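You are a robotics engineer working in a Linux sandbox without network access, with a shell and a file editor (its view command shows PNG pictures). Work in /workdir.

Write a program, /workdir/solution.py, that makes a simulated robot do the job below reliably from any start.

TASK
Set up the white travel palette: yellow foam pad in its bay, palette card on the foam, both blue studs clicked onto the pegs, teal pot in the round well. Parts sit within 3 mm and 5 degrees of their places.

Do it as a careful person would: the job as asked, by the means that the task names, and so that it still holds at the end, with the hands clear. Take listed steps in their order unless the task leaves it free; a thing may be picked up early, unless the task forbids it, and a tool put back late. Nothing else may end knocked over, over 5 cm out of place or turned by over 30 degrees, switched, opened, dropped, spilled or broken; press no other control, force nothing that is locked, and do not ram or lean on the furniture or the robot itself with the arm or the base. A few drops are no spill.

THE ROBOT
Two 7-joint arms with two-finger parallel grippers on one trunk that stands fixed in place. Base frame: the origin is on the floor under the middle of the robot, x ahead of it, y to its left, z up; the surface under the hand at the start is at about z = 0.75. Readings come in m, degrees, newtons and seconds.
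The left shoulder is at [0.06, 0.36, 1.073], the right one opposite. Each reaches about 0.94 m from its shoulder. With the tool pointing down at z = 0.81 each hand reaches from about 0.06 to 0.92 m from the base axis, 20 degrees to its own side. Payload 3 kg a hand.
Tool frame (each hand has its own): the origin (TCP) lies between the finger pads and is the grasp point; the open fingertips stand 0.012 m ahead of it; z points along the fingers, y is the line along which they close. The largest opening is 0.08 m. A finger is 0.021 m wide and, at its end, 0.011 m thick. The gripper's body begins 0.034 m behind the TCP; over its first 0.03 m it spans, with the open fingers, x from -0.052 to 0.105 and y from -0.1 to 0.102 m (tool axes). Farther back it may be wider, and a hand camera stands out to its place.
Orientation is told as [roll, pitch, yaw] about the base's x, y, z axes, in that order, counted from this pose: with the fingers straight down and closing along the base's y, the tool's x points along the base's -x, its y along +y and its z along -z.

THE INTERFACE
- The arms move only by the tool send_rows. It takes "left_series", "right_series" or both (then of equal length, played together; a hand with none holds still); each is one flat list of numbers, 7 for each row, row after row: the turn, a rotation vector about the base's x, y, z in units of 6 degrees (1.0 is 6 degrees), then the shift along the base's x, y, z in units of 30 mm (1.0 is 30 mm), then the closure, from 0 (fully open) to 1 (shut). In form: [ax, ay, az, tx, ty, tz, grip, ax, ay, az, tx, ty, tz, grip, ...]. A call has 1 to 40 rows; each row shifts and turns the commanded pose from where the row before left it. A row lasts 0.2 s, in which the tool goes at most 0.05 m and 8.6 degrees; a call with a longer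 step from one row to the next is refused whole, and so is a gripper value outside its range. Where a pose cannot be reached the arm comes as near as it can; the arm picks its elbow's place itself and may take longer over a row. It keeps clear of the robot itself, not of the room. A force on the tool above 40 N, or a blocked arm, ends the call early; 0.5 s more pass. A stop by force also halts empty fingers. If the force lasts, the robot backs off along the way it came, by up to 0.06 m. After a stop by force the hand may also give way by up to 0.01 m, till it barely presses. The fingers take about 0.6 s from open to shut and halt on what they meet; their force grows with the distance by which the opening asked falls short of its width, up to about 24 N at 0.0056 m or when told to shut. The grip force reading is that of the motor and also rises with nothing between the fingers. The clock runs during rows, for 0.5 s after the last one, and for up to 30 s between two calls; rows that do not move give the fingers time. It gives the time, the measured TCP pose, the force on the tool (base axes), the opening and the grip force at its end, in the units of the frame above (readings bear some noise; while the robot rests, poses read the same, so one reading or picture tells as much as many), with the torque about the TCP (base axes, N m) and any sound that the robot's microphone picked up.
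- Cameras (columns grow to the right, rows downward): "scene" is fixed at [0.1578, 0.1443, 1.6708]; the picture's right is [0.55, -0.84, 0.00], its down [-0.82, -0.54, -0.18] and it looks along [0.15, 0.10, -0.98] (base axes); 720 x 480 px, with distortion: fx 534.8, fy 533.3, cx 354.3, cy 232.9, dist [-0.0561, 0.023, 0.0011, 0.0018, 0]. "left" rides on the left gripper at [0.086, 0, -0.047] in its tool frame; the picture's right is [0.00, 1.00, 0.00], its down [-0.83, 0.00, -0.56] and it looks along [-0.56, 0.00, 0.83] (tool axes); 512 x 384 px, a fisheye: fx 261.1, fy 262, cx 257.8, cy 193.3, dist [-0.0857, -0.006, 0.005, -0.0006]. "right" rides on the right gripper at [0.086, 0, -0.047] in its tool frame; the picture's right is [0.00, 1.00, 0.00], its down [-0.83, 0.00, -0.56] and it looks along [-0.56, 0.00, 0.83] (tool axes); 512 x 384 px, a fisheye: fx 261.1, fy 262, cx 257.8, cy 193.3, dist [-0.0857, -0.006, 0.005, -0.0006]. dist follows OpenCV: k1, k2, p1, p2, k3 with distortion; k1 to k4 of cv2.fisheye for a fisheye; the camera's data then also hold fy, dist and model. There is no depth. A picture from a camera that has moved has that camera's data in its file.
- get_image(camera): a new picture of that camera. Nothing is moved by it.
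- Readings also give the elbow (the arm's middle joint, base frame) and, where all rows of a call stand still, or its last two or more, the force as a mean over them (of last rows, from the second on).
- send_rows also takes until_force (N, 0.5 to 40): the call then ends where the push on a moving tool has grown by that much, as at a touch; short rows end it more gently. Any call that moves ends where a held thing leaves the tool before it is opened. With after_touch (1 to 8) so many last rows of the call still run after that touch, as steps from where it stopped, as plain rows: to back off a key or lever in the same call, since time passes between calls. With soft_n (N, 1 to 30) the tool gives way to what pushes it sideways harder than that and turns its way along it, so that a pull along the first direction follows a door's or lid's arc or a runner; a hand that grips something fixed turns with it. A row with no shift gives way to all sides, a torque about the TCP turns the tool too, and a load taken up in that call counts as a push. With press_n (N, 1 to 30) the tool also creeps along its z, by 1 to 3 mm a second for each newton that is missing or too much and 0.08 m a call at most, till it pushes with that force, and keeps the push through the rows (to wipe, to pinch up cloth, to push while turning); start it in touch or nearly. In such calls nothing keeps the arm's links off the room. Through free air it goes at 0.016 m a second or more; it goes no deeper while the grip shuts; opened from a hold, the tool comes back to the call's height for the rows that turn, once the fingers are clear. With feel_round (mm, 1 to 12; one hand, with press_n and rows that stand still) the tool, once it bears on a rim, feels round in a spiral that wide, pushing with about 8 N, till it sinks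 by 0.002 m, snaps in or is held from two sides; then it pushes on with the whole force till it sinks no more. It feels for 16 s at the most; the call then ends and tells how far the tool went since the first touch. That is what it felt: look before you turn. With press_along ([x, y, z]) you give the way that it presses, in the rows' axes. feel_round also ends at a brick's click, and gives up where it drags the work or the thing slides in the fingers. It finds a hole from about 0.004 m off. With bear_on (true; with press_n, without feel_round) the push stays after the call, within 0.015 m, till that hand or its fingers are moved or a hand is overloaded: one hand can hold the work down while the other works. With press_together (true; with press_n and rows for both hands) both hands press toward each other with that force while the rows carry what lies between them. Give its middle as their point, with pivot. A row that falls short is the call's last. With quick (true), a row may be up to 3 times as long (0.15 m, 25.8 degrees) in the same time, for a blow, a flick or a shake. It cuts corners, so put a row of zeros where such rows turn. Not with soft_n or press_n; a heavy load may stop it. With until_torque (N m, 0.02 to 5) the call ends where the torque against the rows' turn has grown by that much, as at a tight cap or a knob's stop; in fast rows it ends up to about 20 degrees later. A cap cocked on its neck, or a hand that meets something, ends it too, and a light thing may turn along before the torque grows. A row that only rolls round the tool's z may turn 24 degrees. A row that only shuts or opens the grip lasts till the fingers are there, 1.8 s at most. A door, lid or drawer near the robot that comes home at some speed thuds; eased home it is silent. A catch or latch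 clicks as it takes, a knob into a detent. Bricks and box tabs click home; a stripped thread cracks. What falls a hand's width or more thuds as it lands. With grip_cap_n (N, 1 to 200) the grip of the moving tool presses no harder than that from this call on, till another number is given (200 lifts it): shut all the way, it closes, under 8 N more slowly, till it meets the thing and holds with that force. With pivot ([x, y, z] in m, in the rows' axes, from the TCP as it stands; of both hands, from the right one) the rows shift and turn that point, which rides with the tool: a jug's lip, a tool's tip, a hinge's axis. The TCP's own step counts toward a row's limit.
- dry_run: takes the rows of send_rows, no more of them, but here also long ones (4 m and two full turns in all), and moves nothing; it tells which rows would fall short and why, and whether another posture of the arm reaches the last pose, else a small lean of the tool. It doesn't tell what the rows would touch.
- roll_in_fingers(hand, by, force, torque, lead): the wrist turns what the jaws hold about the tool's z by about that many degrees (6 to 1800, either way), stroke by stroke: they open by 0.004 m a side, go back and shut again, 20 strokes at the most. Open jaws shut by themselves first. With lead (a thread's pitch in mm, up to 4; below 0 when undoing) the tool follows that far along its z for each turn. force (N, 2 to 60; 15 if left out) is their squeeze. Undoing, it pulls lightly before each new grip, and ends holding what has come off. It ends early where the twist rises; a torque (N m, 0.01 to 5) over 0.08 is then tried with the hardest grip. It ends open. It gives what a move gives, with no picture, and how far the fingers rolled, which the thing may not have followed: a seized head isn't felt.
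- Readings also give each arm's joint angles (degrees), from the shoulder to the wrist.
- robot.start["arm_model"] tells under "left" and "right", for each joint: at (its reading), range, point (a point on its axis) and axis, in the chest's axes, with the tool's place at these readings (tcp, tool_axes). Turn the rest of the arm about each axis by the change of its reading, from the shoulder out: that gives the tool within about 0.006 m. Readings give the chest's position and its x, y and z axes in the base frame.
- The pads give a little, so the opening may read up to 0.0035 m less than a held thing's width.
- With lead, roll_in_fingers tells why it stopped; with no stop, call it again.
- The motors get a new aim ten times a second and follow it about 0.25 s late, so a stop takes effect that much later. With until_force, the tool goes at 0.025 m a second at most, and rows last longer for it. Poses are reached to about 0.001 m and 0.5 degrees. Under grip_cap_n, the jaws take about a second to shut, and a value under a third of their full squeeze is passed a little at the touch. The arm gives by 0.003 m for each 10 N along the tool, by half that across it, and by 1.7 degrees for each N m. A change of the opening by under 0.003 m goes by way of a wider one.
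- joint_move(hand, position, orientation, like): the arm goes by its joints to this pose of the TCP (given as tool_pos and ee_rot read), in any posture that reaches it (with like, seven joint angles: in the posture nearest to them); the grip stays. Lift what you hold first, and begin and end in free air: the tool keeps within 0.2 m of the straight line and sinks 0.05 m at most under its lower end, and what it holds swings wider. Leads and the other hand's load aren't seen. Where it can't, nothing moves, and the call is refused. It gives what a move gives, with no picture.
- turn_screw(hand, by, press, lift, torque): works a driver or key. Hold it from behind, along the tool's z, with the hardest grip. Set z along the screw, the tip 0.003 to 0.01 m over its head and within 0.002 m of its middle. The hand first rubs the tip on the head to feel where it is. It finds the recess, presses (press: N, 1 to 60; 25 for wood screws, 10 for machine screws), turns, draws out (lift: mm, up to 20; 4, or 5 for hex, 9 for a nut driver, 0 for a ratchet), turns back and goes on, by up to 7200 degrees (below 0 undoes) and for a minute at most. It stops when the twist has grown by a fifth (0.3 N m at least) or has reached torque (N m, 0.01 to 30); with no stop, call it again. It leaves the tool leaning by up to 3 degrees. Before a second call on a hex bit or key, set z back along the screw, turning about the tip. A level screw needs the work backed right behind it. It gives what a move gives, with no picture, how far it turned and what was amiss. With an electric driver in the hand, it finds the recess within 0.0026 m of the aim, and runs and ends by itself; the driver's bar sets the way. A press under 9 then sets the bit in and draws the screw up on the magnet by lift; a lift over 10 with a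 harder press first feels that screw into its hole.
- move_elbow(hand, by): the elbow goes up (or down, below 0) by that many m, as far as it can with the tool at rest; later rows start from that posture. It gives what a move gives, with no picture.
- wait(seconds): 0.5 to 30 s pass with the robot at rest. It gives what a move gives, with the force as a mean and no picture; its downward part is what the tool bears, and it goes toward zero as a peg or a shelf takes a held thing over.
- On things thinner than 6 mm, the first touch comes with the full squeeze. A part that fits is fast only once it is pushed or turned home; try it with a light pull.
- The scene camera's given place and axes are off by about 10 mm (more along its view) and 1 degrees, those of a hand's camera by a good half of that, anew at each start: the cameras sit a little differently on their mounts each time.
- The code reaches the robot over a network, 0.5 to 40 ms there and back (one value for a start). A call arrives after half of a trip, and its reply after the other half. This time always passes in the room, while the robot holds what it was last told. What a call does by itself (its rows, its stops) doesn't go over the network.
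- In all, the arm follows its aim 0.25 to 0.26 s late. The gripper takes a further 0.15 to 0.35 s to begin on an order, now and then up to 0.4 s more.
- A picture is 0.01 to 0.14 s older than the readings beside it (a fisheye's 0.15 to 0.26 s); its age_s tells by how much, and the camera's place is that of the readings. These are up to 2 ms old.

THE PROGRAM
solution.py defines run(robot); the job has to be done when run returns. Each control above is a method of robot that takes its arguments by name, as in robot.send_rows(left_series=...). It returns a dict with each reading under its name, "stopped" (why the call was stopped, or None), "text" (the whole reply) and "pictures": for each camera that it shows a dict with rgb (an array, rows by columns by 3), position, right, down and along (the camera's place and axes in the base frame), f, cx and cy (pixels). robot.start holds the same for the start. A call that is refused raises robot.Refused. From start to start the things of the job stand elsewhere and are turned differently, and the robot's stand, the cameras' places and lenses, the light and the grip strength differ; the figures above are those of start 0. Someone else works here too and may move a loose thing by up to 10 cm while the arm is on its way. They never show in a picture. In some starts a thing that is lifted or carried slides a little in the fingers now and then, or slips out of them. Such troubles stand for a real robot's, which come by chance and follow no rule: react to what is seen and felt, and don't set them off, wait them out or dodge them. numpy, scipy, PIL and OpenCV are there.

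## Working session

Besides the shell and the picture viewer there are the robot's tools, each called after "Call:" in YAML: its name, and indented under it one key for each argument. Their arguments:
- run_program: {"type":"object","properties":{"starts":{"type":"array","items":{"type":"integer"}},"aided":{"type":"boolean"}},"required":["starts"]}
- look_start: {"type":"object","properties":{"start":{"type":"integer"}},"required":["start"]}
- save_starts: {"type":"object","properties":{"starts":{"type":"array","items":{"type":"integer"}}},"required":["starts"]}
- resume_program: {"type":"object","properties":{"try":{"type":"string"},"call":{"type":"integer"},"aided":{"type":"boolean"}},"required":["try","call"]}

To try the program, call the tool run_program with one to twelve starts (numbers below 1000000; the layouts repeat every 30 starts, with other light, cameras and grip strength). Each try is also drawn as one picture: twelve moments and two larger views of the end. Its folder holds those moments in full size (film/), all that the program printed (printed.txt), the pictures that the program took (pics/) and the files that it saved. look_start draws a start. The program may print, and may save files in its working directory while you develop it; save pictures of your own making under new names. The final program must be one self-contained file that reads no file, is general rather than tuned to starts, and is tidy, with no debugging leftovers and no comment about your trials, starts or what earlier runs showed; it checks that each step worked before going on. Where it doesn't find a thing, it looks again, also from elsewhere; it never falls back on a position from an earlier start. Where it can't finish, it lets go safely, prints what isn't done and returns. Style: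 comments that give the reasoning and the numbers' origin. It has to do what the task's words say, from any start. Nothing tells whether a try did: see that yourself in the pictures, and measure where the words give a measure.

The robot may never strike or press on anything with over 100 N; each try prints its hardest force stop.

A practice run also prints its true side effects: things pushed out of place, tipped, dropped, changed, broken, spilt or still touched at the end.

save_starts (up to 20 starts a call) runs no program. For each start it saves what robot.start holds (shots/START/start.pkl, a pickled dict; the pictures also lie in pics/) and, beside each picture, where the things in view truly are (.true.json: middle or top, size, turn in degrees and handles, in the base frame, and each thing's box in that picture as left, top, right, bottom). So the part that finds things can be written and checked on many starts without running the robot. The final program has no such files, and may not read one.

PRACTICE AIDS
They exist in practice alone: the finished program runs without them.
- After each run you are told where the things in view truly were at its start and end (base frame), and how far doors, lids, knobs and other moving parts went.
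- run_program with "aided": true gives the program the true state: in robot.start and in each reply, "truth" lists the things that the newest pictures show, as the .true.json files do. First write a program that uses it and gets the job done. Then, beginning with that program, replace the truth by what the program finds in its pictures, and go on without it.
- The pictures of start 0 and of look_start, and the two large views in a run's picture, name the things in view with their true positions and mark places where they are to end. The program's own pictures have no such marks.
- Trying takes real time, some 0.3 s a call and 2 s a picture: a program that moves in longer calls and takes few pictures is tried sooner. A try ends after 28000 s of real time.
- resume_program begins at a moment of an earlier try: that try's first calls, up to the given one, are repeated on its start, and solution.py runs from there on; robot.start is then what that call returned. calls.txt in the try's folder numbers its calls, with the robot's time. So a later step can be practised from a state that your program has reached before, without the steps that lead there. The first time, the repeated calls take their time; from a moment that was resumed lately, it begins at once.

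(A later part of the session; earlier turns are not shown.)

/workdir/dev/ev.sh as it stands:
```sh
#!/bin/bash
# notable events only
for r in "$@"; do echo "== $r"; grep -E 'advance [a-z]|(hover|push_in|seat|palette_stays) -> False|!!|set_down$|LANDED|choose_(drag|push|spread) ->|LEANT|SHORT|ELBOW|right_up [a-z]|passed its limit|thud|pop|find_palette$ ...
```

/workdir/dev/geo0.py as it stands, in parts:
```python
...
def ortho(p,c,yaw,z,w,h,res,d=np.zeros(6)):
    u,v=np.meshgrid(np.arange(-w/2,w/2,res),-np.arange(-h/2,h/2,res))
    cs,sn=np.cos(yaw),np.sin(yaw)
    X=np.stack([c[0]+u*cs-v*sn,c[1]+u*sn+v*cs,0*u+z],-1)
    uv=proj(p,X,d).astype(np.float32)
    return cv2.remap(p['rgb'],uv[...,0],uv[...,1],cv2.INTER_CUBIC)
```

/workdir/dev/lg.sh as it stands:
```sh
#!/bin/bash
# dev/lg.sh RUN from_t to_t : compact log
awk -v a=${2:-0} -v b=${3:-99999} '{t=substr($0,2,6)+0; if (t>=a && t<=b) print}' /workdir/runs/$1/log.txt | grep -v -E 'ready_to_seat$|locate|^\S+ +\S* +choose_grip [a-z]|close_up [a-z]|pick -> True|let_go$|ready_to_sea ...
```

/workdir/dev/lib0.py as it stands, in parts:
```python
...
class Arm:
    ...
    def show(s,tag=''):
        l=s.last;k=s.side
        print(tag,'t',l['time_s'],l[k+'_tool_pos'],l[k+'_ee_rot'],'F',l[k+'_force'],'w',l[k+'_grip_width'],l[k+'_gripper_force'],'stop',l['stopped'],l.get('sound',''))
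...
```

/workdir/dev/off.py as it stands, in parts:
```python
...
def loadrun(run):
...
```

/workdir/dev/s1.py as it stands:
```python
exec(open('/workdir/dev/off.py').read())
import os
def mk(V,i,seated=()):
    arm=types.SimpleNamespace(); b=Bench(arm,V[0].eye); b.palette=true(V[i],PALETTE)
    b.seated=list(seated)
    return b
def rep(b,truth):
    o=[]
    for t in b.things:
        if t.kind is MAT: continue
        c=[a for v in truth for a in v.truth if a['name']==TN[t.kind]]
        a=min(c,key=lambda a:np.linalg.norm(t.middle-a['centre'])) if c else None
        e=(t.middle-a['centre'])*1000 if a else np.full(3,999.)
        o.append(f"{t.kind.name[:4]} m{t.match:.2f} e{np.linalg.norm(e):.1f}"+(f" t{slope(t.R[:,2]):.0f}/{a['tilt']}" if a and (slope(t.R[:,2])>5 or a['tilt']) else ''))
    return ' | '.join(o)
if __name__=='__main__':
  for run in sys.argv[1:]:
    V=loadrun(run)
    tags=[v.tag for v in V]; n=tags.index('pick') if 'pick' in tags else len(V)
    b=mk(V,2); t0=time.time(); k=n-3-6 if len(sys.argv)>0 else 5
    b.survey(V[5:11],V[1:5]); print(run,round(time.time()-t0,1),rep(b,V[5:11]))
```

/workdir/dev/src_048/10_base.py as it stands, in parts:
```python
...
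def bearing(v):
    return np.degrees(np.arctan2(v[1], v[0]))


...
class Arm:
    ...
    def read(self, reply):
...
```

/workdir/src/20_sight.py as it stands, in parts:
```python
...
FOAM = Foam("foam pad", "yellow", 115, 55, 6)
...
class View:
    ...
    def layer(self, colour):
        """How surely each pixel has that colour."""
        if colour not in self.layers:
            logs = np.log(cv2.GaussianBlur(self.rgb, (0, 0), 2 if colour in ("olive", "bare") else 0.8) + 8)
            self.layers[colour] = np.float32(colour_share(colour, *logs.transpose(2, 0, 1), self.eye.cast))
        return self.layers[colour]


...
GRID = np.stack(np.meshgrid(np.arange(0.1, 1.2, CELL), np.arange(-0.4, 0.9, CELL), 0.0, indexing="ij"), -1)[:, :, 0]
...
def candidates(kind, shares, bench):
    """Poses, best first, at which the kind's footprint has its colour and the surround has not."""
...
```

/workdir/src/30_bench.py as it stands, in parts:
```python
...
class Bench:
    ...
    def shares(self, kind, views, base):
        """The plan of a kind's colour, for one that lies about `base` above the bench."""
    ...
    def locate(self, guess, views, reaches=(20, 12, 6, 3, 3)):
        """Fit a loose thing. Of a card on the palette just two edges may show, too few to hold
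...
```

Call:
run_program:
  starts: [660,661,662,663,664,665,666,667,668,669,670,671]
  aided: true

```text
start 660: the program ran to its end; ended at 684 s after 312 calls; force stops 0; side effects: none; picture: runs/049_start660/film.png
truly, at the start (base frame, m): travel palette middle [0.34, 0.152, 0.761], turned 95.0 degrees; yellow foam pad middle [0.295, 0.429, 0.761], turned -175.0 degrees; palette card middle [0.428, 0.476, 0.75], turned 0.0 degrees; teal water pot middle [0.47, 0.171, 0.766], turned -63.0 degrees; blue press stud middle [0.444, 0.341, 0.757], turned 100.0 degrees; blue press stud middle [0.425, 0.083, 0.757], turned 59.0 degrees; pad rest middle [0.35, 0.37, 0.757], turned -89.0 degrees; model tower middle [0.637, 0.114, 0.788], turned -92.0 degrees; model wall middle [0.604, 0.022, 0.77], turned -68.0 degrees; model altar middle [0.547, 0.102, 0.766], turned -120.0 degrees; model pillar middle [0.636, -0.067, 0.779], turned -67.0 degrees; model barrel middle [0.506, 0.001, 0.77], turned -92.0 degrees; work mat middle [0.574, 0.021, 0.751], turned -92.0 degrees; model crate middle [0.526, -0.073, 0.767], turned -80.0 degrees; round battlement middle [0.14, 0.628, 0.749], turned 0.0 degrees; palette lid middle [0.6, 0.365, 0.756], turned -89.0 degrees
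truly, at the end (base frame, m): travel palette middle [0.34, 0.152, 0.761], turned 95.0 degrees; yellow foam pad middle [0.342, 0.13, 0.761], turned -85.0 degrees; palette card middle [0.342, 0.131, 0.764], turned -85.0 degrees; teal water pot middle [0.333, 0.231, 0.771], turned -55.0 degrees; blue press stud middle [0.347, 0.066, 0.772], turned 62.0 degrees; blue press stud middle [0.336, 0.194, 0.772], turned 41.0 degrees; pad rest middle [0.35, 0.371, 0.757], turned -89.0 degrees; model altar middle [0.547, 0.102, 0.766], turned -120.0 degrees; model barrel middle [0.506, 0.001, 0.77], turned -92.0 degrees; bottle cap middle [0.545, -0.265, 0.808], turned -82.0 degrees; work mat middle [0.574, 0.021, 0.751], turned -92.0 degrees; light flesh paint bottle middle [0.545, -0.265, 0.784], turned -82.0 degrees; model tower middle [0.637, 0.114, 0.788], turned -92.0 degrees; model crate middle [0.526, -0.073, 0.767], turned -80.0 degrees; model wall middle [0.604, 0.022, 0.77], turned -68.0 degrees; palette lid middle [0.6, 0.365, 0.756], turned -89.0 degrees
pictures 89 robot s 683.5 real s 928

start 661: the program ran to its end; ended at 504 s after 249 calls; force stops 0; side effects: none; picture: runs/049_start661/film.png
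truly, at the start (base frame, m): travel palette middle [0.691, 0.206, 0.761], turned 76.0 degrees; yellow foam pad middle [0.816, 0.411, 0.761], turned -19.0 degrees; palette card middle [0.889, 0.341, 0.761], turned 101.0 degrees; teal water pot middle [0.811, 0.231, 0.765], turned -5.0 degrees; blue press stud middle [0.663, 0.04, 0.757], turned 144.0 degrees; blue press stud middle [0.621, 0.36, 0.757], turned 145.0 degrees; pad rest middle [0.7, 0.442, 0.757], turned -90.0 degrees; round battlement middle [0.49, 0.678, 0.749], turned 0.0 degrees
truly, at the end (base frame, m): travel palette middle [0.69, 0.206, 0.761], turned 76.0 degrees; yellow foam pad middle [0.684, 0.185, 0.761], turned -104.0 degrees; palette card middle [0.686, 0.184, 0.764], turned 75.0 degrees; teal water pot middle [0.71, 0.283, 0.771], turned -12.0 degrees; blue press stud middle [0.7, 0.247, 0.772], turned 160.0 degrees; blue press stud middle [0.669, 0.122, 0.772], turned 132.0 degrees; pad rest middle [0.7, 0.442, 0.757], turned -90.0 degrees; model altar middle [0.915, 0.14, 0.766], turned -118.0 degrees; model barrel middle [0.878, 0.038, 0.77], turned -90.0 degrees; work mat middle [0.945, 0.06, 0.751], turned -90.0 degrees; model tower middle [1.005, 0.155, 0.788], turned -90.0 degrees; model crate middle [0.9, -0.035, 0.767], turned -78.0 degrees; model wall middle [0.975, 0.062, 0.77], turned -66.0 degrees; palette lid middle [0.996, 0.409, 0.756], turned -89.0 degrees
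truly, parts that move: top desk drawer unit drawer slides from 0 (shut) to 315 (open) mm: 0 at the start, 0 to 0 on the way, 0 at the end; second desk drawer unit drawer slides from 0 (shut) to 315 (open) mm: 0 at the start, 0 to 0 on the way, 0 at the end; third desk drawer unit drawer slides from 0 (shut) to 315 (open) mm: 0 at the start, 0 to 0 on the way, 0 at the end
pictures 63 robot s 504.5 real s 826

start 662: the program ran to its end; ended at 445 s after 223 calls; force stops 0; side effects: none; picture: runs/049_start662/film.png
truly, at the start (base frame, m): travel palette middle [0.598, 0.113, 0.761], turned -108.0 degrees; yellow foam pad middle [0.686, 0.392, 0.767], turned -45.0 degrees; palette card middle [0.74, 0.293, 0.75], turned 88.0 degrees; teal water pot middle [0.652, -0.04, 0.765], turned -63.0 degrees; blue press stud middle [0.637, 0.425, 0.757], turned 3.0 degrees; blue press stud middle [0.706, 0.015, 0.757], turned -67.0 degrees; round battlement middle [0.44, 0.578, 0.749], turned 0.0 degrees; blue capped turret middle [0.364, 0.64, 0.761], turned 0.0 degrees; short castle wall middle [0.442, 0.678, 0.761], turned 94.0 degrees; gate pier middle [0.368, 0.71, 0.767], turned 7.0 degrees; pad rest middle [0.65, 0.342, 0.757], turned -90.0 degrees; model barrel middle [0.828, -0.062, 0.77], turned -90.0 degrees; model crate middle [0.85, -0.135, 0.767], turned -78.0 degrees; castle base middle [0.19, 0.645, 0.752], turned 0.0 degrees; model altar middle [0.865, 0.04, 0.766], turned -118.0 degrees; bottle cap middle [0.845, -0.315, 0.808], turned -82.0 degrees
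truly, at the end (base frame, m): travel palette middle [0.597, 0.113, 0.761], turned -108.0 degrees; yellow foam pad middle [0.603, 0.133, 0.761], turned -108.0 degrees; palette card middle [0.603, 0.133, 0.764], turned 72.0 degrees; teal water pot middle [0.572, 0.038, 0.771], turned -59.0 degrees; blue press stud middle [0.624, 0.194, 0.772], turned -23.0 degrees; blue press stud middle [0.583, 0.073, 0.772], turned -69.0 degrees; pad rest middle [0.65, 0.342, 0.757], turned -90.0 degrees; model altar middle [0.865, 0.04, 0.766], turned -118.0 degrees; model barrel middle [0.828, -0.062, 0.77], turned -90.0 degrees; work mat middle [0.895, -0.04, 0.751], turned -90.0 degrees; model crate middle [0.85, -0.135, 0.767], turned -78.0 degrees; model tower middle [0.955, 0.055, 0.788], turned -90.0 degrees; model wall middle [0.925, -0.038, 0.77], turned -66.0 degrees; palette lid middle [0.9, 0.315, 0.756], turned -89.0 degrees
truly, parts that move: top desk drawer unit drawer slides from 0 (shut) to 315 (open) mm: 0 at the start, 0 to 0 on the way, 0 at the end; second desk drawer unit drawer slides from 0 (shut) to 315 (open) mm: 0 at the start, 0 to 0 on the way, 0 at the end; third desk drawer unit drawer slides from 0 (shut) to 315 (open) mm: 0 at the start, 0 to 0 on the way, 0 at the end
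pictures 57 robot s 445.0 real s 591

start 663: the program ran to its end; ended at 1305 s after 554 calls; force stops 0; side effects: none; picture: runs/049_start663/film.png
truly, at the start (base frame, m): travel palette middle [0.65, 0.108, 0.761], turned -85.0 degrees; yellow foam pad middle [0.872, 0.176, 0.764], turned -79.0 degrees; palette card middle [0.846, 0.202, 0.758], turned -151.0 degrees; teal water pot middle [0.786, 0.031, 0.765], turned 33.0 degrees; blue press stud middle [0.807, 0.304, 0.757], turned 50.0 degrees; blue press stud middle [0.743, 0.187, 0.757], turned 2.0 degrees; round battlement middle [0.49, 0.578, 0.749], turned 0.0 degrees; pad rest middle [0.7, 0.342, 0.757], turned -90.0 degrees; blue capped turret middle [0.414, 0.64, 0.761], turned 0.0 degrees; short castle wall middle [0.492, 0.678, 0.761], turned 94.0 degrees; gate pier middle [0.418, 0.71, 0.767], turned 7.0 degrees; model barrel middle [0.878, -0.062, 0.77], turned -90.0 degrees; bottle cap middle [0.895, -0.315, 0.808], turned -82.0 degrees; model crate middle [0.9, -0.135, 0.767], turned -78.0 degrees; light flesh paint bottle middle [0.895, -0.315, 0.784], turned -82.0 degrees
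truly, at the end (base frame, m): travel palette middle [0.65, 0.108, 0.761], turned -85.0 degrees; yellow foam pad middle [0.648, 0.129, 0.762], turned -85.0 degrees; palette card middle [0.648, 0.13, 0.758], turned 95.0 degrees; teal water pot middle [0.786, 0.031, 0.765], turned 33.0 degrees; blue press stud middle [0.807, 0.304, 0.757], turned 50.0 degrees; blue press stud middle [0.743, 0.187, 0.757], turned 2.0 degrees; model barrel middle [0.878, -0.062, 0.77], turned -90.0 degrees
truly, parts that move: top desk drawer unit drawer slides from 0 (shut) to 315 (open) mm: 0 at the start, 0 to 0 on the way, 0 at the end; second desk drawer unit drawer slides from 0 (shut) to 315 (open) mm: 0 at the start, 0 to 0 on the way, 0 at the end
Not done: card on the foam, stud on the outer peg, stud on the inner peg, pot in the well. Reason: Stuck('the next part is not to be found')
pictures 240 robot s 1305.4 real s 1408

start 664: the program ran to its end; ended at 769 s after 345 calls; force stops 0; side effects: none; picture: runs/049_start664/film.png
truly, at the start (base frame, m): travel palette middle [0.363, 0.104, 0.761], turned -82.0 degrees; yellow foam pad middle [0.441, 0.434, 0.761], turned 42.0 degrees; palette card middle [0.484, 0.215, 0.75], turned 81.0 degrees; teal water pot middle [0.472, 0.102, 0.765], turned 9.0 degrees; blue press stud middle [0.373, 0.258, 0.757], turned -54.0 degrees; blue press stud middle [0.387, -0.054, 0.757], turned 170.0 degrees; model barrel middle [0.578, -0.062, 0.77], turned -90.0 degrees; model altar middle [0.615, 0.04, 0.766], turned -118.0 degrees; model wall middle [0.675, -0.038, 0.77], turned -66.0 degrees; model tower middle [0.705, 0.055, 0.788], turned -90.0 degrees; work mat middle [0.645, -0.04, 0.751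], turned -90.0 degrees; model crate middle [0.6, -0.135, 0.767], turned -78.0 degrees; pad rest middle [0.406, 0.348, 0.757], turned -94.0 degrees; model pillar middle [0.71, -0.125, 0.779], turned -65.0 degrees; round battlement middle [0.19, 0.578, 0.749], turned 0.0 degrees; short castle wall middle [0.192, 0.678, 0.761], turned 94.0 degrees
truly, at the end (base frame, m): travel palette middle [0.363, 0.105, 0.761], turned -82.0 degrees; yellow foam pad middle [0.36, 0.126, 0.761], turned -82.0 degrees; palette card middle [0.359, 0.127, 0.764], turned 98.0 degrees; teal water pot middle [0.374, 0.027, 0.771], turned 2.0 degrees; blue press stud middle [0.35, 0.19, 0.772], turned -60.0 degrees; blue press stud middle [0.369, 0.063, 0.772], turned 171.0 degrees; pad rest middle [0.406, 0.348, 0.757], turned -94.0 degrees; bottle cap middle [0.595, -0.315, 0.808], turned -82.0 degrees; model altar middle [0.615, 0.04, 0.766], turned -118.0 degrees; model barrel middle [0.578, -0.062, 0.77], turned -90.0 degrees; light flesh paint bottle middle [0.595, -0.315, 0.784], turned -82.0 degrees; work mat middle [0.645, -0.04, 0.751], turned -90.0 degrees; model tower middle [0.705, 0.055, 0.788], turned -90.0 degrees; model crate middle [0.6, -0.135, 0.767], turned -78.0 degrees; model wall middle [0.675, -0.038, 0.77], turned -66.0 degrees; palette lid middle [0.65, 0.315, 0.756], turned -89.0 degrees
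pictures 96 robot s 769.1 real s 996

start 665: the program ran to its end; ended at 511 s after 260 calls; force stops 0; side effects: none; picture: runs/049_start665/film.png
truly, at the start (base frame, m): travel palette middle [0.62, 0.176, 0.761], turned -90.0 degrees; yellow foam pad middle [0.597, 0.431, 0.753], turned -174.0 degrees; palette card middle [0.787, 0.368, 0.757], turned -112.0 degrees; teal water pot middle [0.679, -0.068, 0.765], turned -32.0 degrees; blue press stud middle [0.727, 0.249, 0.757], turned 44.0 degrees; blue press stud middle [0.77, 0.15, 0.757], turned 169.0 degrees; pad rest middle [0.65, 0.342, 0.757], turned -90.0 degrees; round battlement middle [0.44, 0.578, 0.749], turned 0.0 degrees; blue capped turret middle [0.364, 0.64, 0.761], turned 0.0 degrees; short castle wall middle [0.442, 0.678, 0.761], turned 94.0 degrees
truly, at the end (base frame, m): travel palette middle [0.619, 0.176, 0.761], turned -90.0 degrees; yellow foam pad middle [0.619, 0.198, 0.761], turned 90.0 degrees; palette card middle [0.619, 0.198, 0.764], turned -90.0 degrees; teal water pot middle [0.618, 0.097, 0.771], turned -25.0 degrees; blue press stud middle [0.62, 0.262, 0.772], turned 37.0 degrees; blue press stud middle [0.619, 0.134, 0.772], turned 170.0 degrees; pad rest middle [0.65, 0.342, 0.757], turned -90.0 degrees; model altar middle [0.865, 0.04, 0.766], turned -118.0 degrees; model barrel middle [0.828, -0.062, 0.77], turned -90.0 degrees; model tower middle [0.955, 0.055, 0.788], turned -90.0 degrees; palette lid middle [0.946, 0.297, 0.756], turned -83.0 degrees; work mat middle [0.895, -0.04, 0.751], turned -90.0 degrees; model wall middle [0.925, -0.038, 0.77], turned -66.0 degrees
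truly, parts that move: top desk drawer unit drawer slides from 0 (shut) to 315 (open) mm: 0 at the start, 0 to 0 on the way, 0 at the end; second desk drawer unit drawer slides from 0 (shut) to 315 (open) mm: 0 at the start, 0 to 0 on the way, 0 at the end
pictures 70 robot s 510.6 real s 798

start 666: the program ran to its end; ended at 489 s after 244 calls; force stops 0; side effects: none; picture: runs/049_start666/film.png
truly, at the start (base frame, m): travel palette middle [0.629, 0.164, 0.761], turned -88.0 degrees; yellow foam pad middle [0.768, 0.196, 0.754], turned 152.0 degrees; palette card middle [0.758, 0.207, 0.75], turned -72.0 degrees; teal water pot middle [0.759, 0.035, 0.765], turned 127.0 degrees; blue press stud middle [0.588, 0.387, 0.757], turned -173.0 degrees; blue press stud middle [0.626, 0.317, 0.757], turned 100.0 degrees; round battlement middle [0.49, 0.628, 0.749], turned 0.0 degrees; blue capped turret middle [0.414, 0.69, 0.761], turned 0.0 degrees; pad rest middle [0.7, 0.392, 0.757], turned -90.0 degrees; short castle wall middle [0.492, 0.728, 0.761], turned 94.0 degrees; gate pier middle [0.418, 0.76, 0.767], turned 7.0 degrees; model barrel middle [0.878, -0.012, 0.77], turned -90.0 degrees; castle base middle [0.24, 0.695, 0.752], turned 0.0 degrees; model crate middle [0.9, -0.085, 0.767], turned -78.0 degrees
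truly, at the end (base frame, m): travel palette middle [0.629, 0.164, 0.761], turned -88.0 degrees; yellow foam pad middle [0.628, 0.186, 0.761], turned 92.0 degrees; palette card middle [0.629, 0.187, 0.764], turned -88.0 degrees; teal water pot middle [0.632, 0.086, 0.771], turned 122.0 degrees; blue press stud middle [0.625, 0.25, 0.772], turned 175.0 degrees; blue press stud middle [0.63, 0.122, 0.772], turned 92.0 degrees; pad rest middle [0.7, 0.392, 0.757], turned -90.0 degrees; model altar middle [0.915, 0.09, 0.766], turned -118.0 degrees; model barrel middle [0.878, -0.012, 0.77], turned -90.0 degrees; work mat middle [0.945, 0.01, 0.751], turned -90.0 degrees
truly, parts that move: top desk drawer unit drawer slides from 0 (shut) to 315 (open) mm: 0 at the start, 0 to 0 on the way, 0 at the end; second desk drawer unit drawer slides from 0 (shut) to 315 (open) mm: 0 at the start, 0 to 0 on the way, 0 at the end
pictures 64 robot s 488.7 real s 758

start 667: the program ran to its end; ended at 527 s after 250 calls; force stops 0; side effects: none; picture: runs/049_start667/film.png
truly, at the start (base frame, m): travel palette middle [0.697, 0.094, 0.761], turned -98.0 degrees; yellow foam pad middle [0.767, 0.313, 0.767], turned -176.0 degrees; palette card middle [0.799, 0.393, 0.758], turned -69.0 degrees; teal water pot middle [0.785, 0.119, 0.765], turned 112.0 degrees; blue press stud middle [0.691, 0.24, 0.757], turned 98.0 degrees; blue press stud middle [0.831, 0.013, 0.757], turned -137.0 degrees; pad rest middle [0.715, 0.347, 0.757], turned -89.0 degrees; round battlement middle [0.54, 0.578, 0.749], turned 0.0 degrees; blue capped turret middle [0.464, 0.64, 0.761], turned 0.0 degrees; short castle wall middle [0.542, 0.678, 0.761],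 turned 94.0 degrees; model barrel middle [0.928, -0.062, 0.77], turned -90.0 degrees; castle base middle [0.29, 0.645, 0.752], turned 0.0 degrees; gate pier middle [0.468, 0.71, 0.767], turned 7.0 degrees
truly, at the end (base frame, m): travel palette middle [0.697, 0.095, 0.761], turned -99.0 degrees; yellow foam pad middle [0.7, 0.117, 0.761], turned 81.0 degrees; palette card middle [0.7, 0.117, 0.764], turned -99.0 degrees; teal water pot middle [0.685, 0.017, 0.771], turned 103.0 degrees; blue press stud middle [0.71, 0.18, 0.772], turned 142.0 degrees; blue press stud middle [0.69, 0.053, 0.772], turned -176.0 degrees; pad rest middle [0.715, 0.347, 0.757], turned -89.0 degrees; model altar middle [0.965, 0.04, 0.766], turned -118.0 degrees; work mat middle [0.995, -0.04, 0.751], turned -90.0 degrees; model crate middle [0.95, -0.135, 0.767], turned -78.0 degrees; model tower middle [1.055, 0.055, 0.788], turned -90.0 degrees; model wall middle [1.025, -0.038, 0.77], turned -66.0 degrees
truly, parts that move: top desk drawer unit drawer slides from 0 (shut) to 315 (open) mm: 0 at the start, 0 to 0 on the way, 0 at the end; second desk drawer unit drawer slides from 0 (shut) to 315 (open) mm: 0 at the start, 0 to 0 on the way, 0 at the end; third desk drawer unit drawer slides from 0 (shut) to 315 (open) mm: 0 at the start, 0 to 0 on the way, 0 at the end
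pictures 70 robot s 526.6 real s 848

start 668: the program ran to its end; ended at 665 s after 319 calls; force stops 0; side effects: none; picture: runs/049_start668/film.png
truly, at the start (base frame, m): travel palette middle [0.624, 0.167, 0.761], turned -88.0 degrees; yellow foam pad middle [0.811, 0.372, 0.761], turned -85.0 degrees; palette card middle [0.736, 0.142, 0.75], turned -119.0 degrees; teal water pot middle [0.578, -0.03, 0.765], turned -168.0 degrees; blue press stud middle [0.54, 0.241, 0.757], turned -32.0 degrees; blue press stud middle [0.745, 0.263, 0.757], turned 160.0 degrees; pad rest middle [0.65, 0.342, 0.757], turned -90.0 degrees; round battlement middle [0.44, 0.578, 0.749], turned 0.0 degrees; model barrel middle [0.828, -0.062, 0.77], turned -90.0 degrees; blue capped turret middle [0.364, 0.64, 0.761], turned 0.0 degrees; short castle wall middle [0.442, 0.678, 0.761], turned 94.0 degrees
truly, at the end (base frame, m): travel palette middle [0.623, 0.167, 0.761], turned -88.0 degrees; yellow foam pad middle [0.623, 0.19, 0.761], turned -88.0 degrees; palette card middle [0.622, 0.19, 0.764], turned -88.0 degrees; teal water pot middle [0.626, 0.088, 0.771], turned -159.0 degrees; blue press stud middle [0.62, 0.253, 0.772], turned -31.0 degrees; blue press stud middle [0.625, 0.125, 0.772], turned 155.0 degrees; pad rest middle [0.65, 0.342, 0.757], turned -90.0 degrees; model altar middle [0.865, 0.04, 0.766], turned -118.0 degrees; model barrel middle [0.828, -0.062, 0.77], turned -90.0 degrees; model tower middle [0.955, 0.055, 0.788], turned -90.0 degrees; work mat middle [0.895, -0.04, 0.751], turned -90.0 degrees; palette lid middle [0.94, 0.315, 0.756], turned -83.0 degrees; model wall middle [0.925, -0.038, 0.77],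 turned -66.0 degrees
truly, parts that move: top desk drawer unit drawer slides from 0 (shut) to 315 (open) mm: 0 at the start, 0 to 0 on the way, 0 at the end; second desk drawer unit drawer slides from 0 (shut) to 315 (open) mm: 0 at the start, 0 to 0 on the way, 0 at the end; third desk drawer unit drawer slides from 0 (shut) to 315 (open) mm: 0 at the start, 0 to 0 on the way, 0 at the end
pictures 85 robot s 665.5 real s 986

start 669: the program ran to its end; ended at 427 s after 214 calls; force stops 0; side effects: none; picture: runs/049_start669/film.png
truly, at the start (base frame, m): travel palette middle [0.602, 0.209, 0.761], turned -82.0 degrees; yellow foam pad middle [0.703, 0.486, 0.767], turned 112.0 degrees; palette card middle [0.761, 0.422, 0.763], turned -168.0 degrees; teal water pot middle [0.73, 0.182, 0.765], turned 46.0 degrees; blue press stud middle [0.738, 0.311, 0.757], turned -12.0 degrees; blue press stud middle [0.657, 0.348, 0.757], turned 22.0 degrees; pad rest middle [0.655, 0.451, 0.757], turned -95.0 degrees; round battlement middle [0.44, 0.678, 0.749], turned 0.0 degrees; model barrel middle [0.828, 0.038, 0.77], turned -90.0 degrees; blue capped turret middle [0.364, 0.74, 0.761], turned 0.0 degrees; model crate middle [0.85, -0.035, 0.767], turned -78.0 degrees; short castle wall middle [0.442, 0.778, 0.761], turned 94.0 degrees
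truly, at the end (base frame, m): travel palette middle [0.601, 0.209, 0.761], turned -82.0 degrees; yellow foam pad middle [0.598, 0.23, 0.761], turned 98.0 degrees; palette card middle [0.598, 0.23, 0.764], turned 98.0 degrees; teal water pot middle [0.611, 0.13, 0.771], turned 39.0 degrees; blue press stud middle [0.607, 0.167, 0.772], turned -27.0 degrees; blue press stud middle [0.59, 0.294, 0.772], turned 14.0 degrees; pad rest middle [0.655, 0.451, 0.757], turned -95.0 degrees; model altar middle [0.865, 0.14, 0.766], turned -118.0 degrees; model barrel middle [0.828, 0.038, 0.77], turned -90.0 degrees; work mat middle [0.895, 0.06, 0.751], turned -90.0 degrees; model crate middle [0.85, -0.035, 0.767], turned -78.0 degrees; model tower middle [0.955, 0.155, 0.788], turned -90.0 degrees; model wall middle [0.925, 0.062, 0.77], turned -66.0 degrees; palette lid middle [0.902, 0.404, 0.756], turned -94.0 degrees
truly, parts that move: top desk drawer unit drawer slides from 0 (shut) to 315 (open) mm: 0 at the start, 0 to 0 on the way, 0 at the end; second desk drawer unit drawer slides from 0 (shut) to 315 (open) mm: 0 at the start, 0 to 0 on the way, 0 at the end; third desk drawer unit drawer slides from 0 (shut) to 315 (open) mm: 0 at the start, 0 to 0 on the way, 0 at the end
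pictures 57 robot s 427.1 real s 557

start 670: the program ran to its end; ended at 427 s after 214 calls; force stops 0; side effects: none; picture: runs/049_start670/film.png
truly, at the start (base frame, m): travel palette middle [0.595, 0.19, 0.761], turned -91.0 degrees; yellow foam pad middle [0.826, 0.327, 0.765], turned -164.0 degrees; palette card middle [0.808, 0.219, 0.759], turned 173.0 degrees; teal water pot middle [0.684, 0.133, 0.765], turned 122.0 degrees; blue press stud middle [0.743, 0.118, 0.757], turned -159.0 degrees; blue press stud middle [0.58, 0.462, 0.757], turned -74.0 degrees; pad rest middle [0.65, 0.392, 0.757], turned -90.0 degrees; round battlement middle [0.44, 0.628, 0.749], turned 0.0 degrees; model barrel middle [0.828, -0.012, 0.77], turned -90.0 degrees; model crate middle [0.85, -0.085, 0.767], turned -78.0 degrees; bottle cap middle [0.845, -0.265, 0.808], turned -82.0 degrees
truly, at the end (base frame, m): travel palette middle [0.594, 0.191, 0.761], turned -91.0 degrees; yellow foam pad middle [0.594, 0.212, 0.761], turned 89.0 degrees; palette card middle [0.594, 0.213, 0.764], turned 88.0 degrees; teal water pot middle [0.592, 0.112, 0.771], turned 113.0 degrees; blue press stud middle [0.593, 0.149, 0.772], turned -153.0 degrees; blue press stud middle [0.596, 0.277, 0.772], turned -83.0 degrees; pad rest middle [0.65, 0.392, 0.757], turned -90.0 degrees; model altar middle [0.865, 0.09, 0.766], turned -118.0 degrees; model barrel middle [0.828, -0.012, 0.77], turned -90.0 degrees; work mat middle [0.895, 0.01, 0.751], turned -90.0 degrees; model tower middle [0.955, 0.105, 0.788], turned -90.0 degrees; model crate middle [0.85, -0.085, 0.767], turned -78.0 degrees; model wall middle [0.925, 0.012, 0.77], turned -66.0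 degrees
truly, parts that move: top desk drawer unit drawer slides from 0 (shut) to 315 (open) mm: 0 at the start, 0 to 0 on the way, 0 at the end; second desk drawer unit drawer slides from 0 (shut) to 315 (open) mm: 0 at the start, 0 to 0 on the way, 0 at the end
pictures 57 robot s 426.5 real s 573

start 671: the program ran to its end; ended at 515 s after 271 calls; force stops 0; side effects: none; picture: runs/049_start671/film.png
truly, at the start (base frame, m): travel palette middle [0.585, 0.099, 0.761], turned -87.0 degrees; yellow foam pad middle [0.702, 0.303, 0.767], turned -71.0 degrees; palette card middle [0.816, 0.165, 0.762], turned -13.0 degrees; teal water pot middle [0.685, 0.101, 0.765], turned -176.0 degrees; blue press stud middle [0.702, 0.198, 0.757], turned -144.0 degrees; blue press stud middle [0.769, 0.355, 0.757], turned -96.0 degrees; pad rest middle [0.643, 0.326, 0.757], turned -115.0 degrees; model barrel middle [0.828, -0.062, 0.77], turned -90.0 degrees; round battlement middle [0.44, 0.578, 0.749], turned 0.0 degrees; model crate middle [0.85, -0.135, 0.767], turned -78.0 degrees
truly, at the end (base frame, m): travel palette middle [0.585, 0.098, 0.761], turned -87.0 degrees; yellow foam pad middle [0.584, 0.12, 0.761], turned -87.0 degrees; palette card middle [0.584, 0.12, 0.764], turned -87.0 degrees; teal water pot middle [0.59, 0.019, 0.771], turned -180.0 degrees; blue press stud middle [0.581, 0.184, 0.772], turned -139.0 degrees; blue press stud middle [0.588, 0.056, 0.772], turned -124.0 degrees; pad rest middle [0.643, 0.326, 0.757], turned -115.0 degrees; model altar middle [0.865, 0.04, 0.766], turned -118.0 degrees; model barrel middle [0.828, -0.062, 0.77], turned -90.0 degrees; work mat middle [0.895, -0.04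, 0.751], turned -90.0 degrees; model crate middle [0.85, -0.135, 0.767], turned -78.0 degrees; model tower middle [0.955, 0.055, 0.788], turned -90.0 degrees; model wall middle [0.925, -0.038, 0.77], turned -66.0 degrees
truly, parts that move: top desk drawer unit drawer slides from 0 (shut) to 315 (open) mm: 0 at the start, 0 to 0 on the way, 0 at the end; second desk drawer unit drawer slides from 0 (shut) to 315 (open) mm: 0 at the start, 0 to 0 on the way, 0 at the end
pictures 63 robot s 514.5 real s 796
```

```bash
cd /workdir; for d in runs/049_start*; do echo -n "$(basename $d | cut -c10-) snaps $(grep -c snap $d/log.txt); "; done; echo; W=400 dev/ev.sh 049_start660 049_start663 049_start664 049_start668; dev/lg.sh 049_start663 40 330 | cut -c1-170 | grep -v -E 'stud|pot|lid|mat|settle|reach_down' | head -80
```

```text
660 snaps 2; 661 snaps 2; 662 snaps 2; 663 snaps 0; 664 snaps 2; 665 snaps 2; 666 snaps 2; 667 snaps 2; 668 snaps 2; 669 snaps 2; 670 snaps 2; 671 snaps 2; 
== 049_start660
find_palette 88:foam ready_to_seat- 161:foam 240:card SLIP !carry 361:outer 444:inner palette_stays- hover- !advance 537:inner 623:pot 

== 049_start663
find_palette 99:foam !close_up 167:foam !close_up 242:foam !close_up 318:foam !close_up 394:foam !close_up 471:foam !close_up 547:foam !close_up 623:foam !close_up 698:foam !close_up 774:foam 861:foam !close_up 926:foam settle False [645.3 166.3 781.6] [0.3 0.8 -0.2] [0.11 -0.29 1018:card !advance 1145:card !close_up !! Stuck in search the next part is not to be found 

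== 049_start664
find_palette ELBOW 93.8 88:foam 171:card SLIP !carry 252:card SLIP !pinch 362:card push !advance ELBOW 105.7 475:card 547:outer 626:inner ELBOW 88.6 708:pot 

== 049_start668
find_palette 80:foam settle False [809.9 371.9 767.8] [0.6 -0.1 0.1] [-0.01 0.06 ready_to_seat- SLIP !carry 162:foam SLIP !carry 250:foam 369:card 443:outer 528:inner 605:pot 

[51.7] pictures 6 .. 11
[51.7] fit palette[649.9 108. 750. ] y94.9 m0.94 ERR[-0.1 -0. -3.8] -0.1
[51.7] orient_palette
[51.7] fit well[643.2 186.4 764.5] y0.0 m0.03
[51.7] fit well[656.5 29.4 764.5] y0.0 m0.81
[51.7] survey
[51.7] find_bleached_foam 
[69.3] pictures 12 .. 14
[69.3] foam pad[846.6 202.2 753. ] y29.0 p7.0 r-1.8 m0.92 ERR[-25.8 26.1 -8. ] 18.0
[69.3] card[871.2 175.9 766.4] y101.3 p0.9 r-7.5 m0.79 ERR[25.2 -26.1 8.7] -17.7
[69.3] pad rest[700.1 341.9 750. ] y-0.0 m0.73 ERR[0.1 -0.1 0. ] -0.0
[69.3] feel [730. 110. 750.] 
[81.8] jaws 4.0 -> 3.6 at [819.7 208.2 849. ] [0.3 0.3 1. ]
[96.6] * touch [729.8 110.4 762.1] [0.9, 0.1, 0.0] w 3.6
[99.7] feel -> 0.1
[99.7] fit palette[649.9 108. 750.1] y-85.1 m0.94 ERR[-0.1 -0. -3.7] -0.1
[99.7] level 750.1 mount [77.11 7.3 -47.62] cast [-0.1 0.11]
[99.7] === checkpoint call 36
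[99.7] advance foam pad in its bay
[113.1] pictures 15 .. 17
[113.1] !! Lost in close_up 
[115.4] search
[115.4] review
[127.4] pictures 18 .. 20
[127.4] fit palette[649.8 108. 750.1] y-85.1 m0.98 ERR[-0.2 -0. -3.7] -0.1
[127.4] seated []
[127.4] review -> (?, ?, ?)
[149.7] pictures 21 .. 26
[149.7] survey
[149.7] find_bleached_foam 
[167.0] pictures 27 .. 29
[167.0] foam pad[846.4 202.2 752.8] y29.0 p7.0 r-2.0 m0.95 ERR[-25.9 26.1 -8.2] 18.0
[167.0] card[871.2 175.9 766.6] y101.1 p0.9 r-7.4 m0.80 ERR[25.1 -26.2 8.9] -17.9
[167.0] pad rest[699.8 341.7 750.1] y-0.0 m0.70 ERR[-0.2 -0.3 0.1] -0.0
[167.0] === checkpoint call 68
[167.0] advance foam pad in its bay
[188.1] pictures 30 .. 32
[188.1] !! Lost in close_up 
[190.5] search
[190.5] review
[202.5] pictures 33 .. 35
[202.5] fit palette[649.6 107.9 750.1] y-85.1 m0.98 ERR[-0.4 -0.1 -3.7] -0.1
[202.5] seated []
[202.5] review -> (?, ?, ?)
[224.7] pictures 36 .. 41
[224.7] survey
[224.7] find_bleached_foam 
[242.1] pictures 42 .. 44
[242.1] foam pad[846.4 202.3 752.9] y29.0 p7.1 r-2.0 m0.94 ERR[-25.9 26.2 -8.1] 18.0
[242.1] card[871.3 176.1 766.6] y101.1 p0.9 r-7.2 m0.83 ERR[25.3 -25.9 8.9] -17.9
[242.1] pad rest[700.1 341.8 750.1] y-0.0 m0.72 ERR[0.1 -0.2 0.1] -0.0
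[242.1] === checkpoint call 100
[242.1] advance foam pad in its bay
[264.3] pictures 45 .. 47
[264.3] !! Lost in close_up 
[266.7] search
[266.7] review
[278.7] pictures 48 .. 50
[278.7] fit palette[649.7 107.9 750.1] y-85.2 m0.98 ERR[-0.3 -0.1 -3.7] -0.2
[278.7] seated []
[278.7] review -> (?, ?, ?)
[301.0] pictures 51 .. 56
[301.0] survey
[301.0] find_bleached_foam 
[318.4] pictures 57 .. 59
[318.4] foam pad[846.4 202.3 753.1] y29.0 p7.1 r-1.7 m0.94 ERR[-26. 26.2 -7.9] 18.0
[318.4] card[871.3 176.2 766.6] y101.2 p1.0 r-7.1 m0.84 ERR[25.3 -25.8 8.9] -17.8
[318.4] pad rest[700.1 342.1 750.1] y-0.1 m0.73 ERR[0.1 0.1 0.1] -0.1
[318.4] === checkpoint call 132
[318.4] advance foam pad in its bay
```

```bash
cd /workdir; cat > dev/w2.py <<'EOF'
exec(open('/workdir/dev/s1.py').read().split("if __name__")[0])
V=loadrun('049_start663'); c=np.array([.86,.19,.765]); ims=[]
for k in (12,13,14,15,16,17): ims.append(ortho(V[k],c,0,.765,.2,.2,.001))
for k in (12,13,14,15,16,17):
    v=V[k]; rgb=v.rgb; y=v.layer('yellow'); v.rgb=np.dstack([y]*3)*255; ims.append(ortho(v,c,0,.765,.2,.2,.001)); v.rgb=rgb
for k in range(6,12): ims.append(ortho(V[k],c,0,.765,.2,.2,.001))
show(ims,6)
b=mk(V,4)
for W in (V[12:15],V[15:18],V[12:18],V[6:15]):
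    sh=b.shares(FOAM,W,0.); print('--')
    for g in candidates(FOAM,np.where(GRID[...,0]<1,sh,0),.75):
        g.p[2]=.755; t=b.locate(g,W); print(g.p.round(3),round(bearing(g.R[:,0])),round(g.match,2),'->',t.p.round(4),round(bearing(t.R[:,0])),round(t.tilt),round(t.match,2))
EOF
python3 dev/w2.py
```

```text
--
[0.88 0.19 0.76] 125 0.58 -> [0.88 0.18 0.75] 117 18 0.33
[0.86 0.22 0.76] 104 0.4 -> [0.86 0.22 0.76] 108 20 0.21
--
[0.88 0.18 0.76] 111 0.6 -> [0.88 0.18 0.75] 107 24 0.49
[0.86 0.22 0.76] 111 0.42 -> [0.87 0.21 0.76] 105 17 0.25
--
[0.88 0.19 0.76] 118 0.6 -> [0.88 0.18 0.74] 108 26 0.46
[0.86 0.22 0.76] 118 0.37 -> [0.86 0.21 0.76] 114 25 0.16
[0.9  0.22 0.76] 21 0.31 -> [0.89 0.21 0.77] 7 20 0.26
--
[0.88 0.2  0.76] 118 0.54 -> [0.88 0.18 0.75] 109 29 0.51
[0.84 0.21 0.76] 0 0.32 -> [0.84 0.2  0.75] 11 21 0.3
[0.88 0.23 0.76] 49 0.32 -> [0.87 0.23 0.75] 48 7 0.09
[ 0.97 -0.23  0.76] 83 0.31 -> [ 0.96 -0.19  0.75] 77 27 0.29
```

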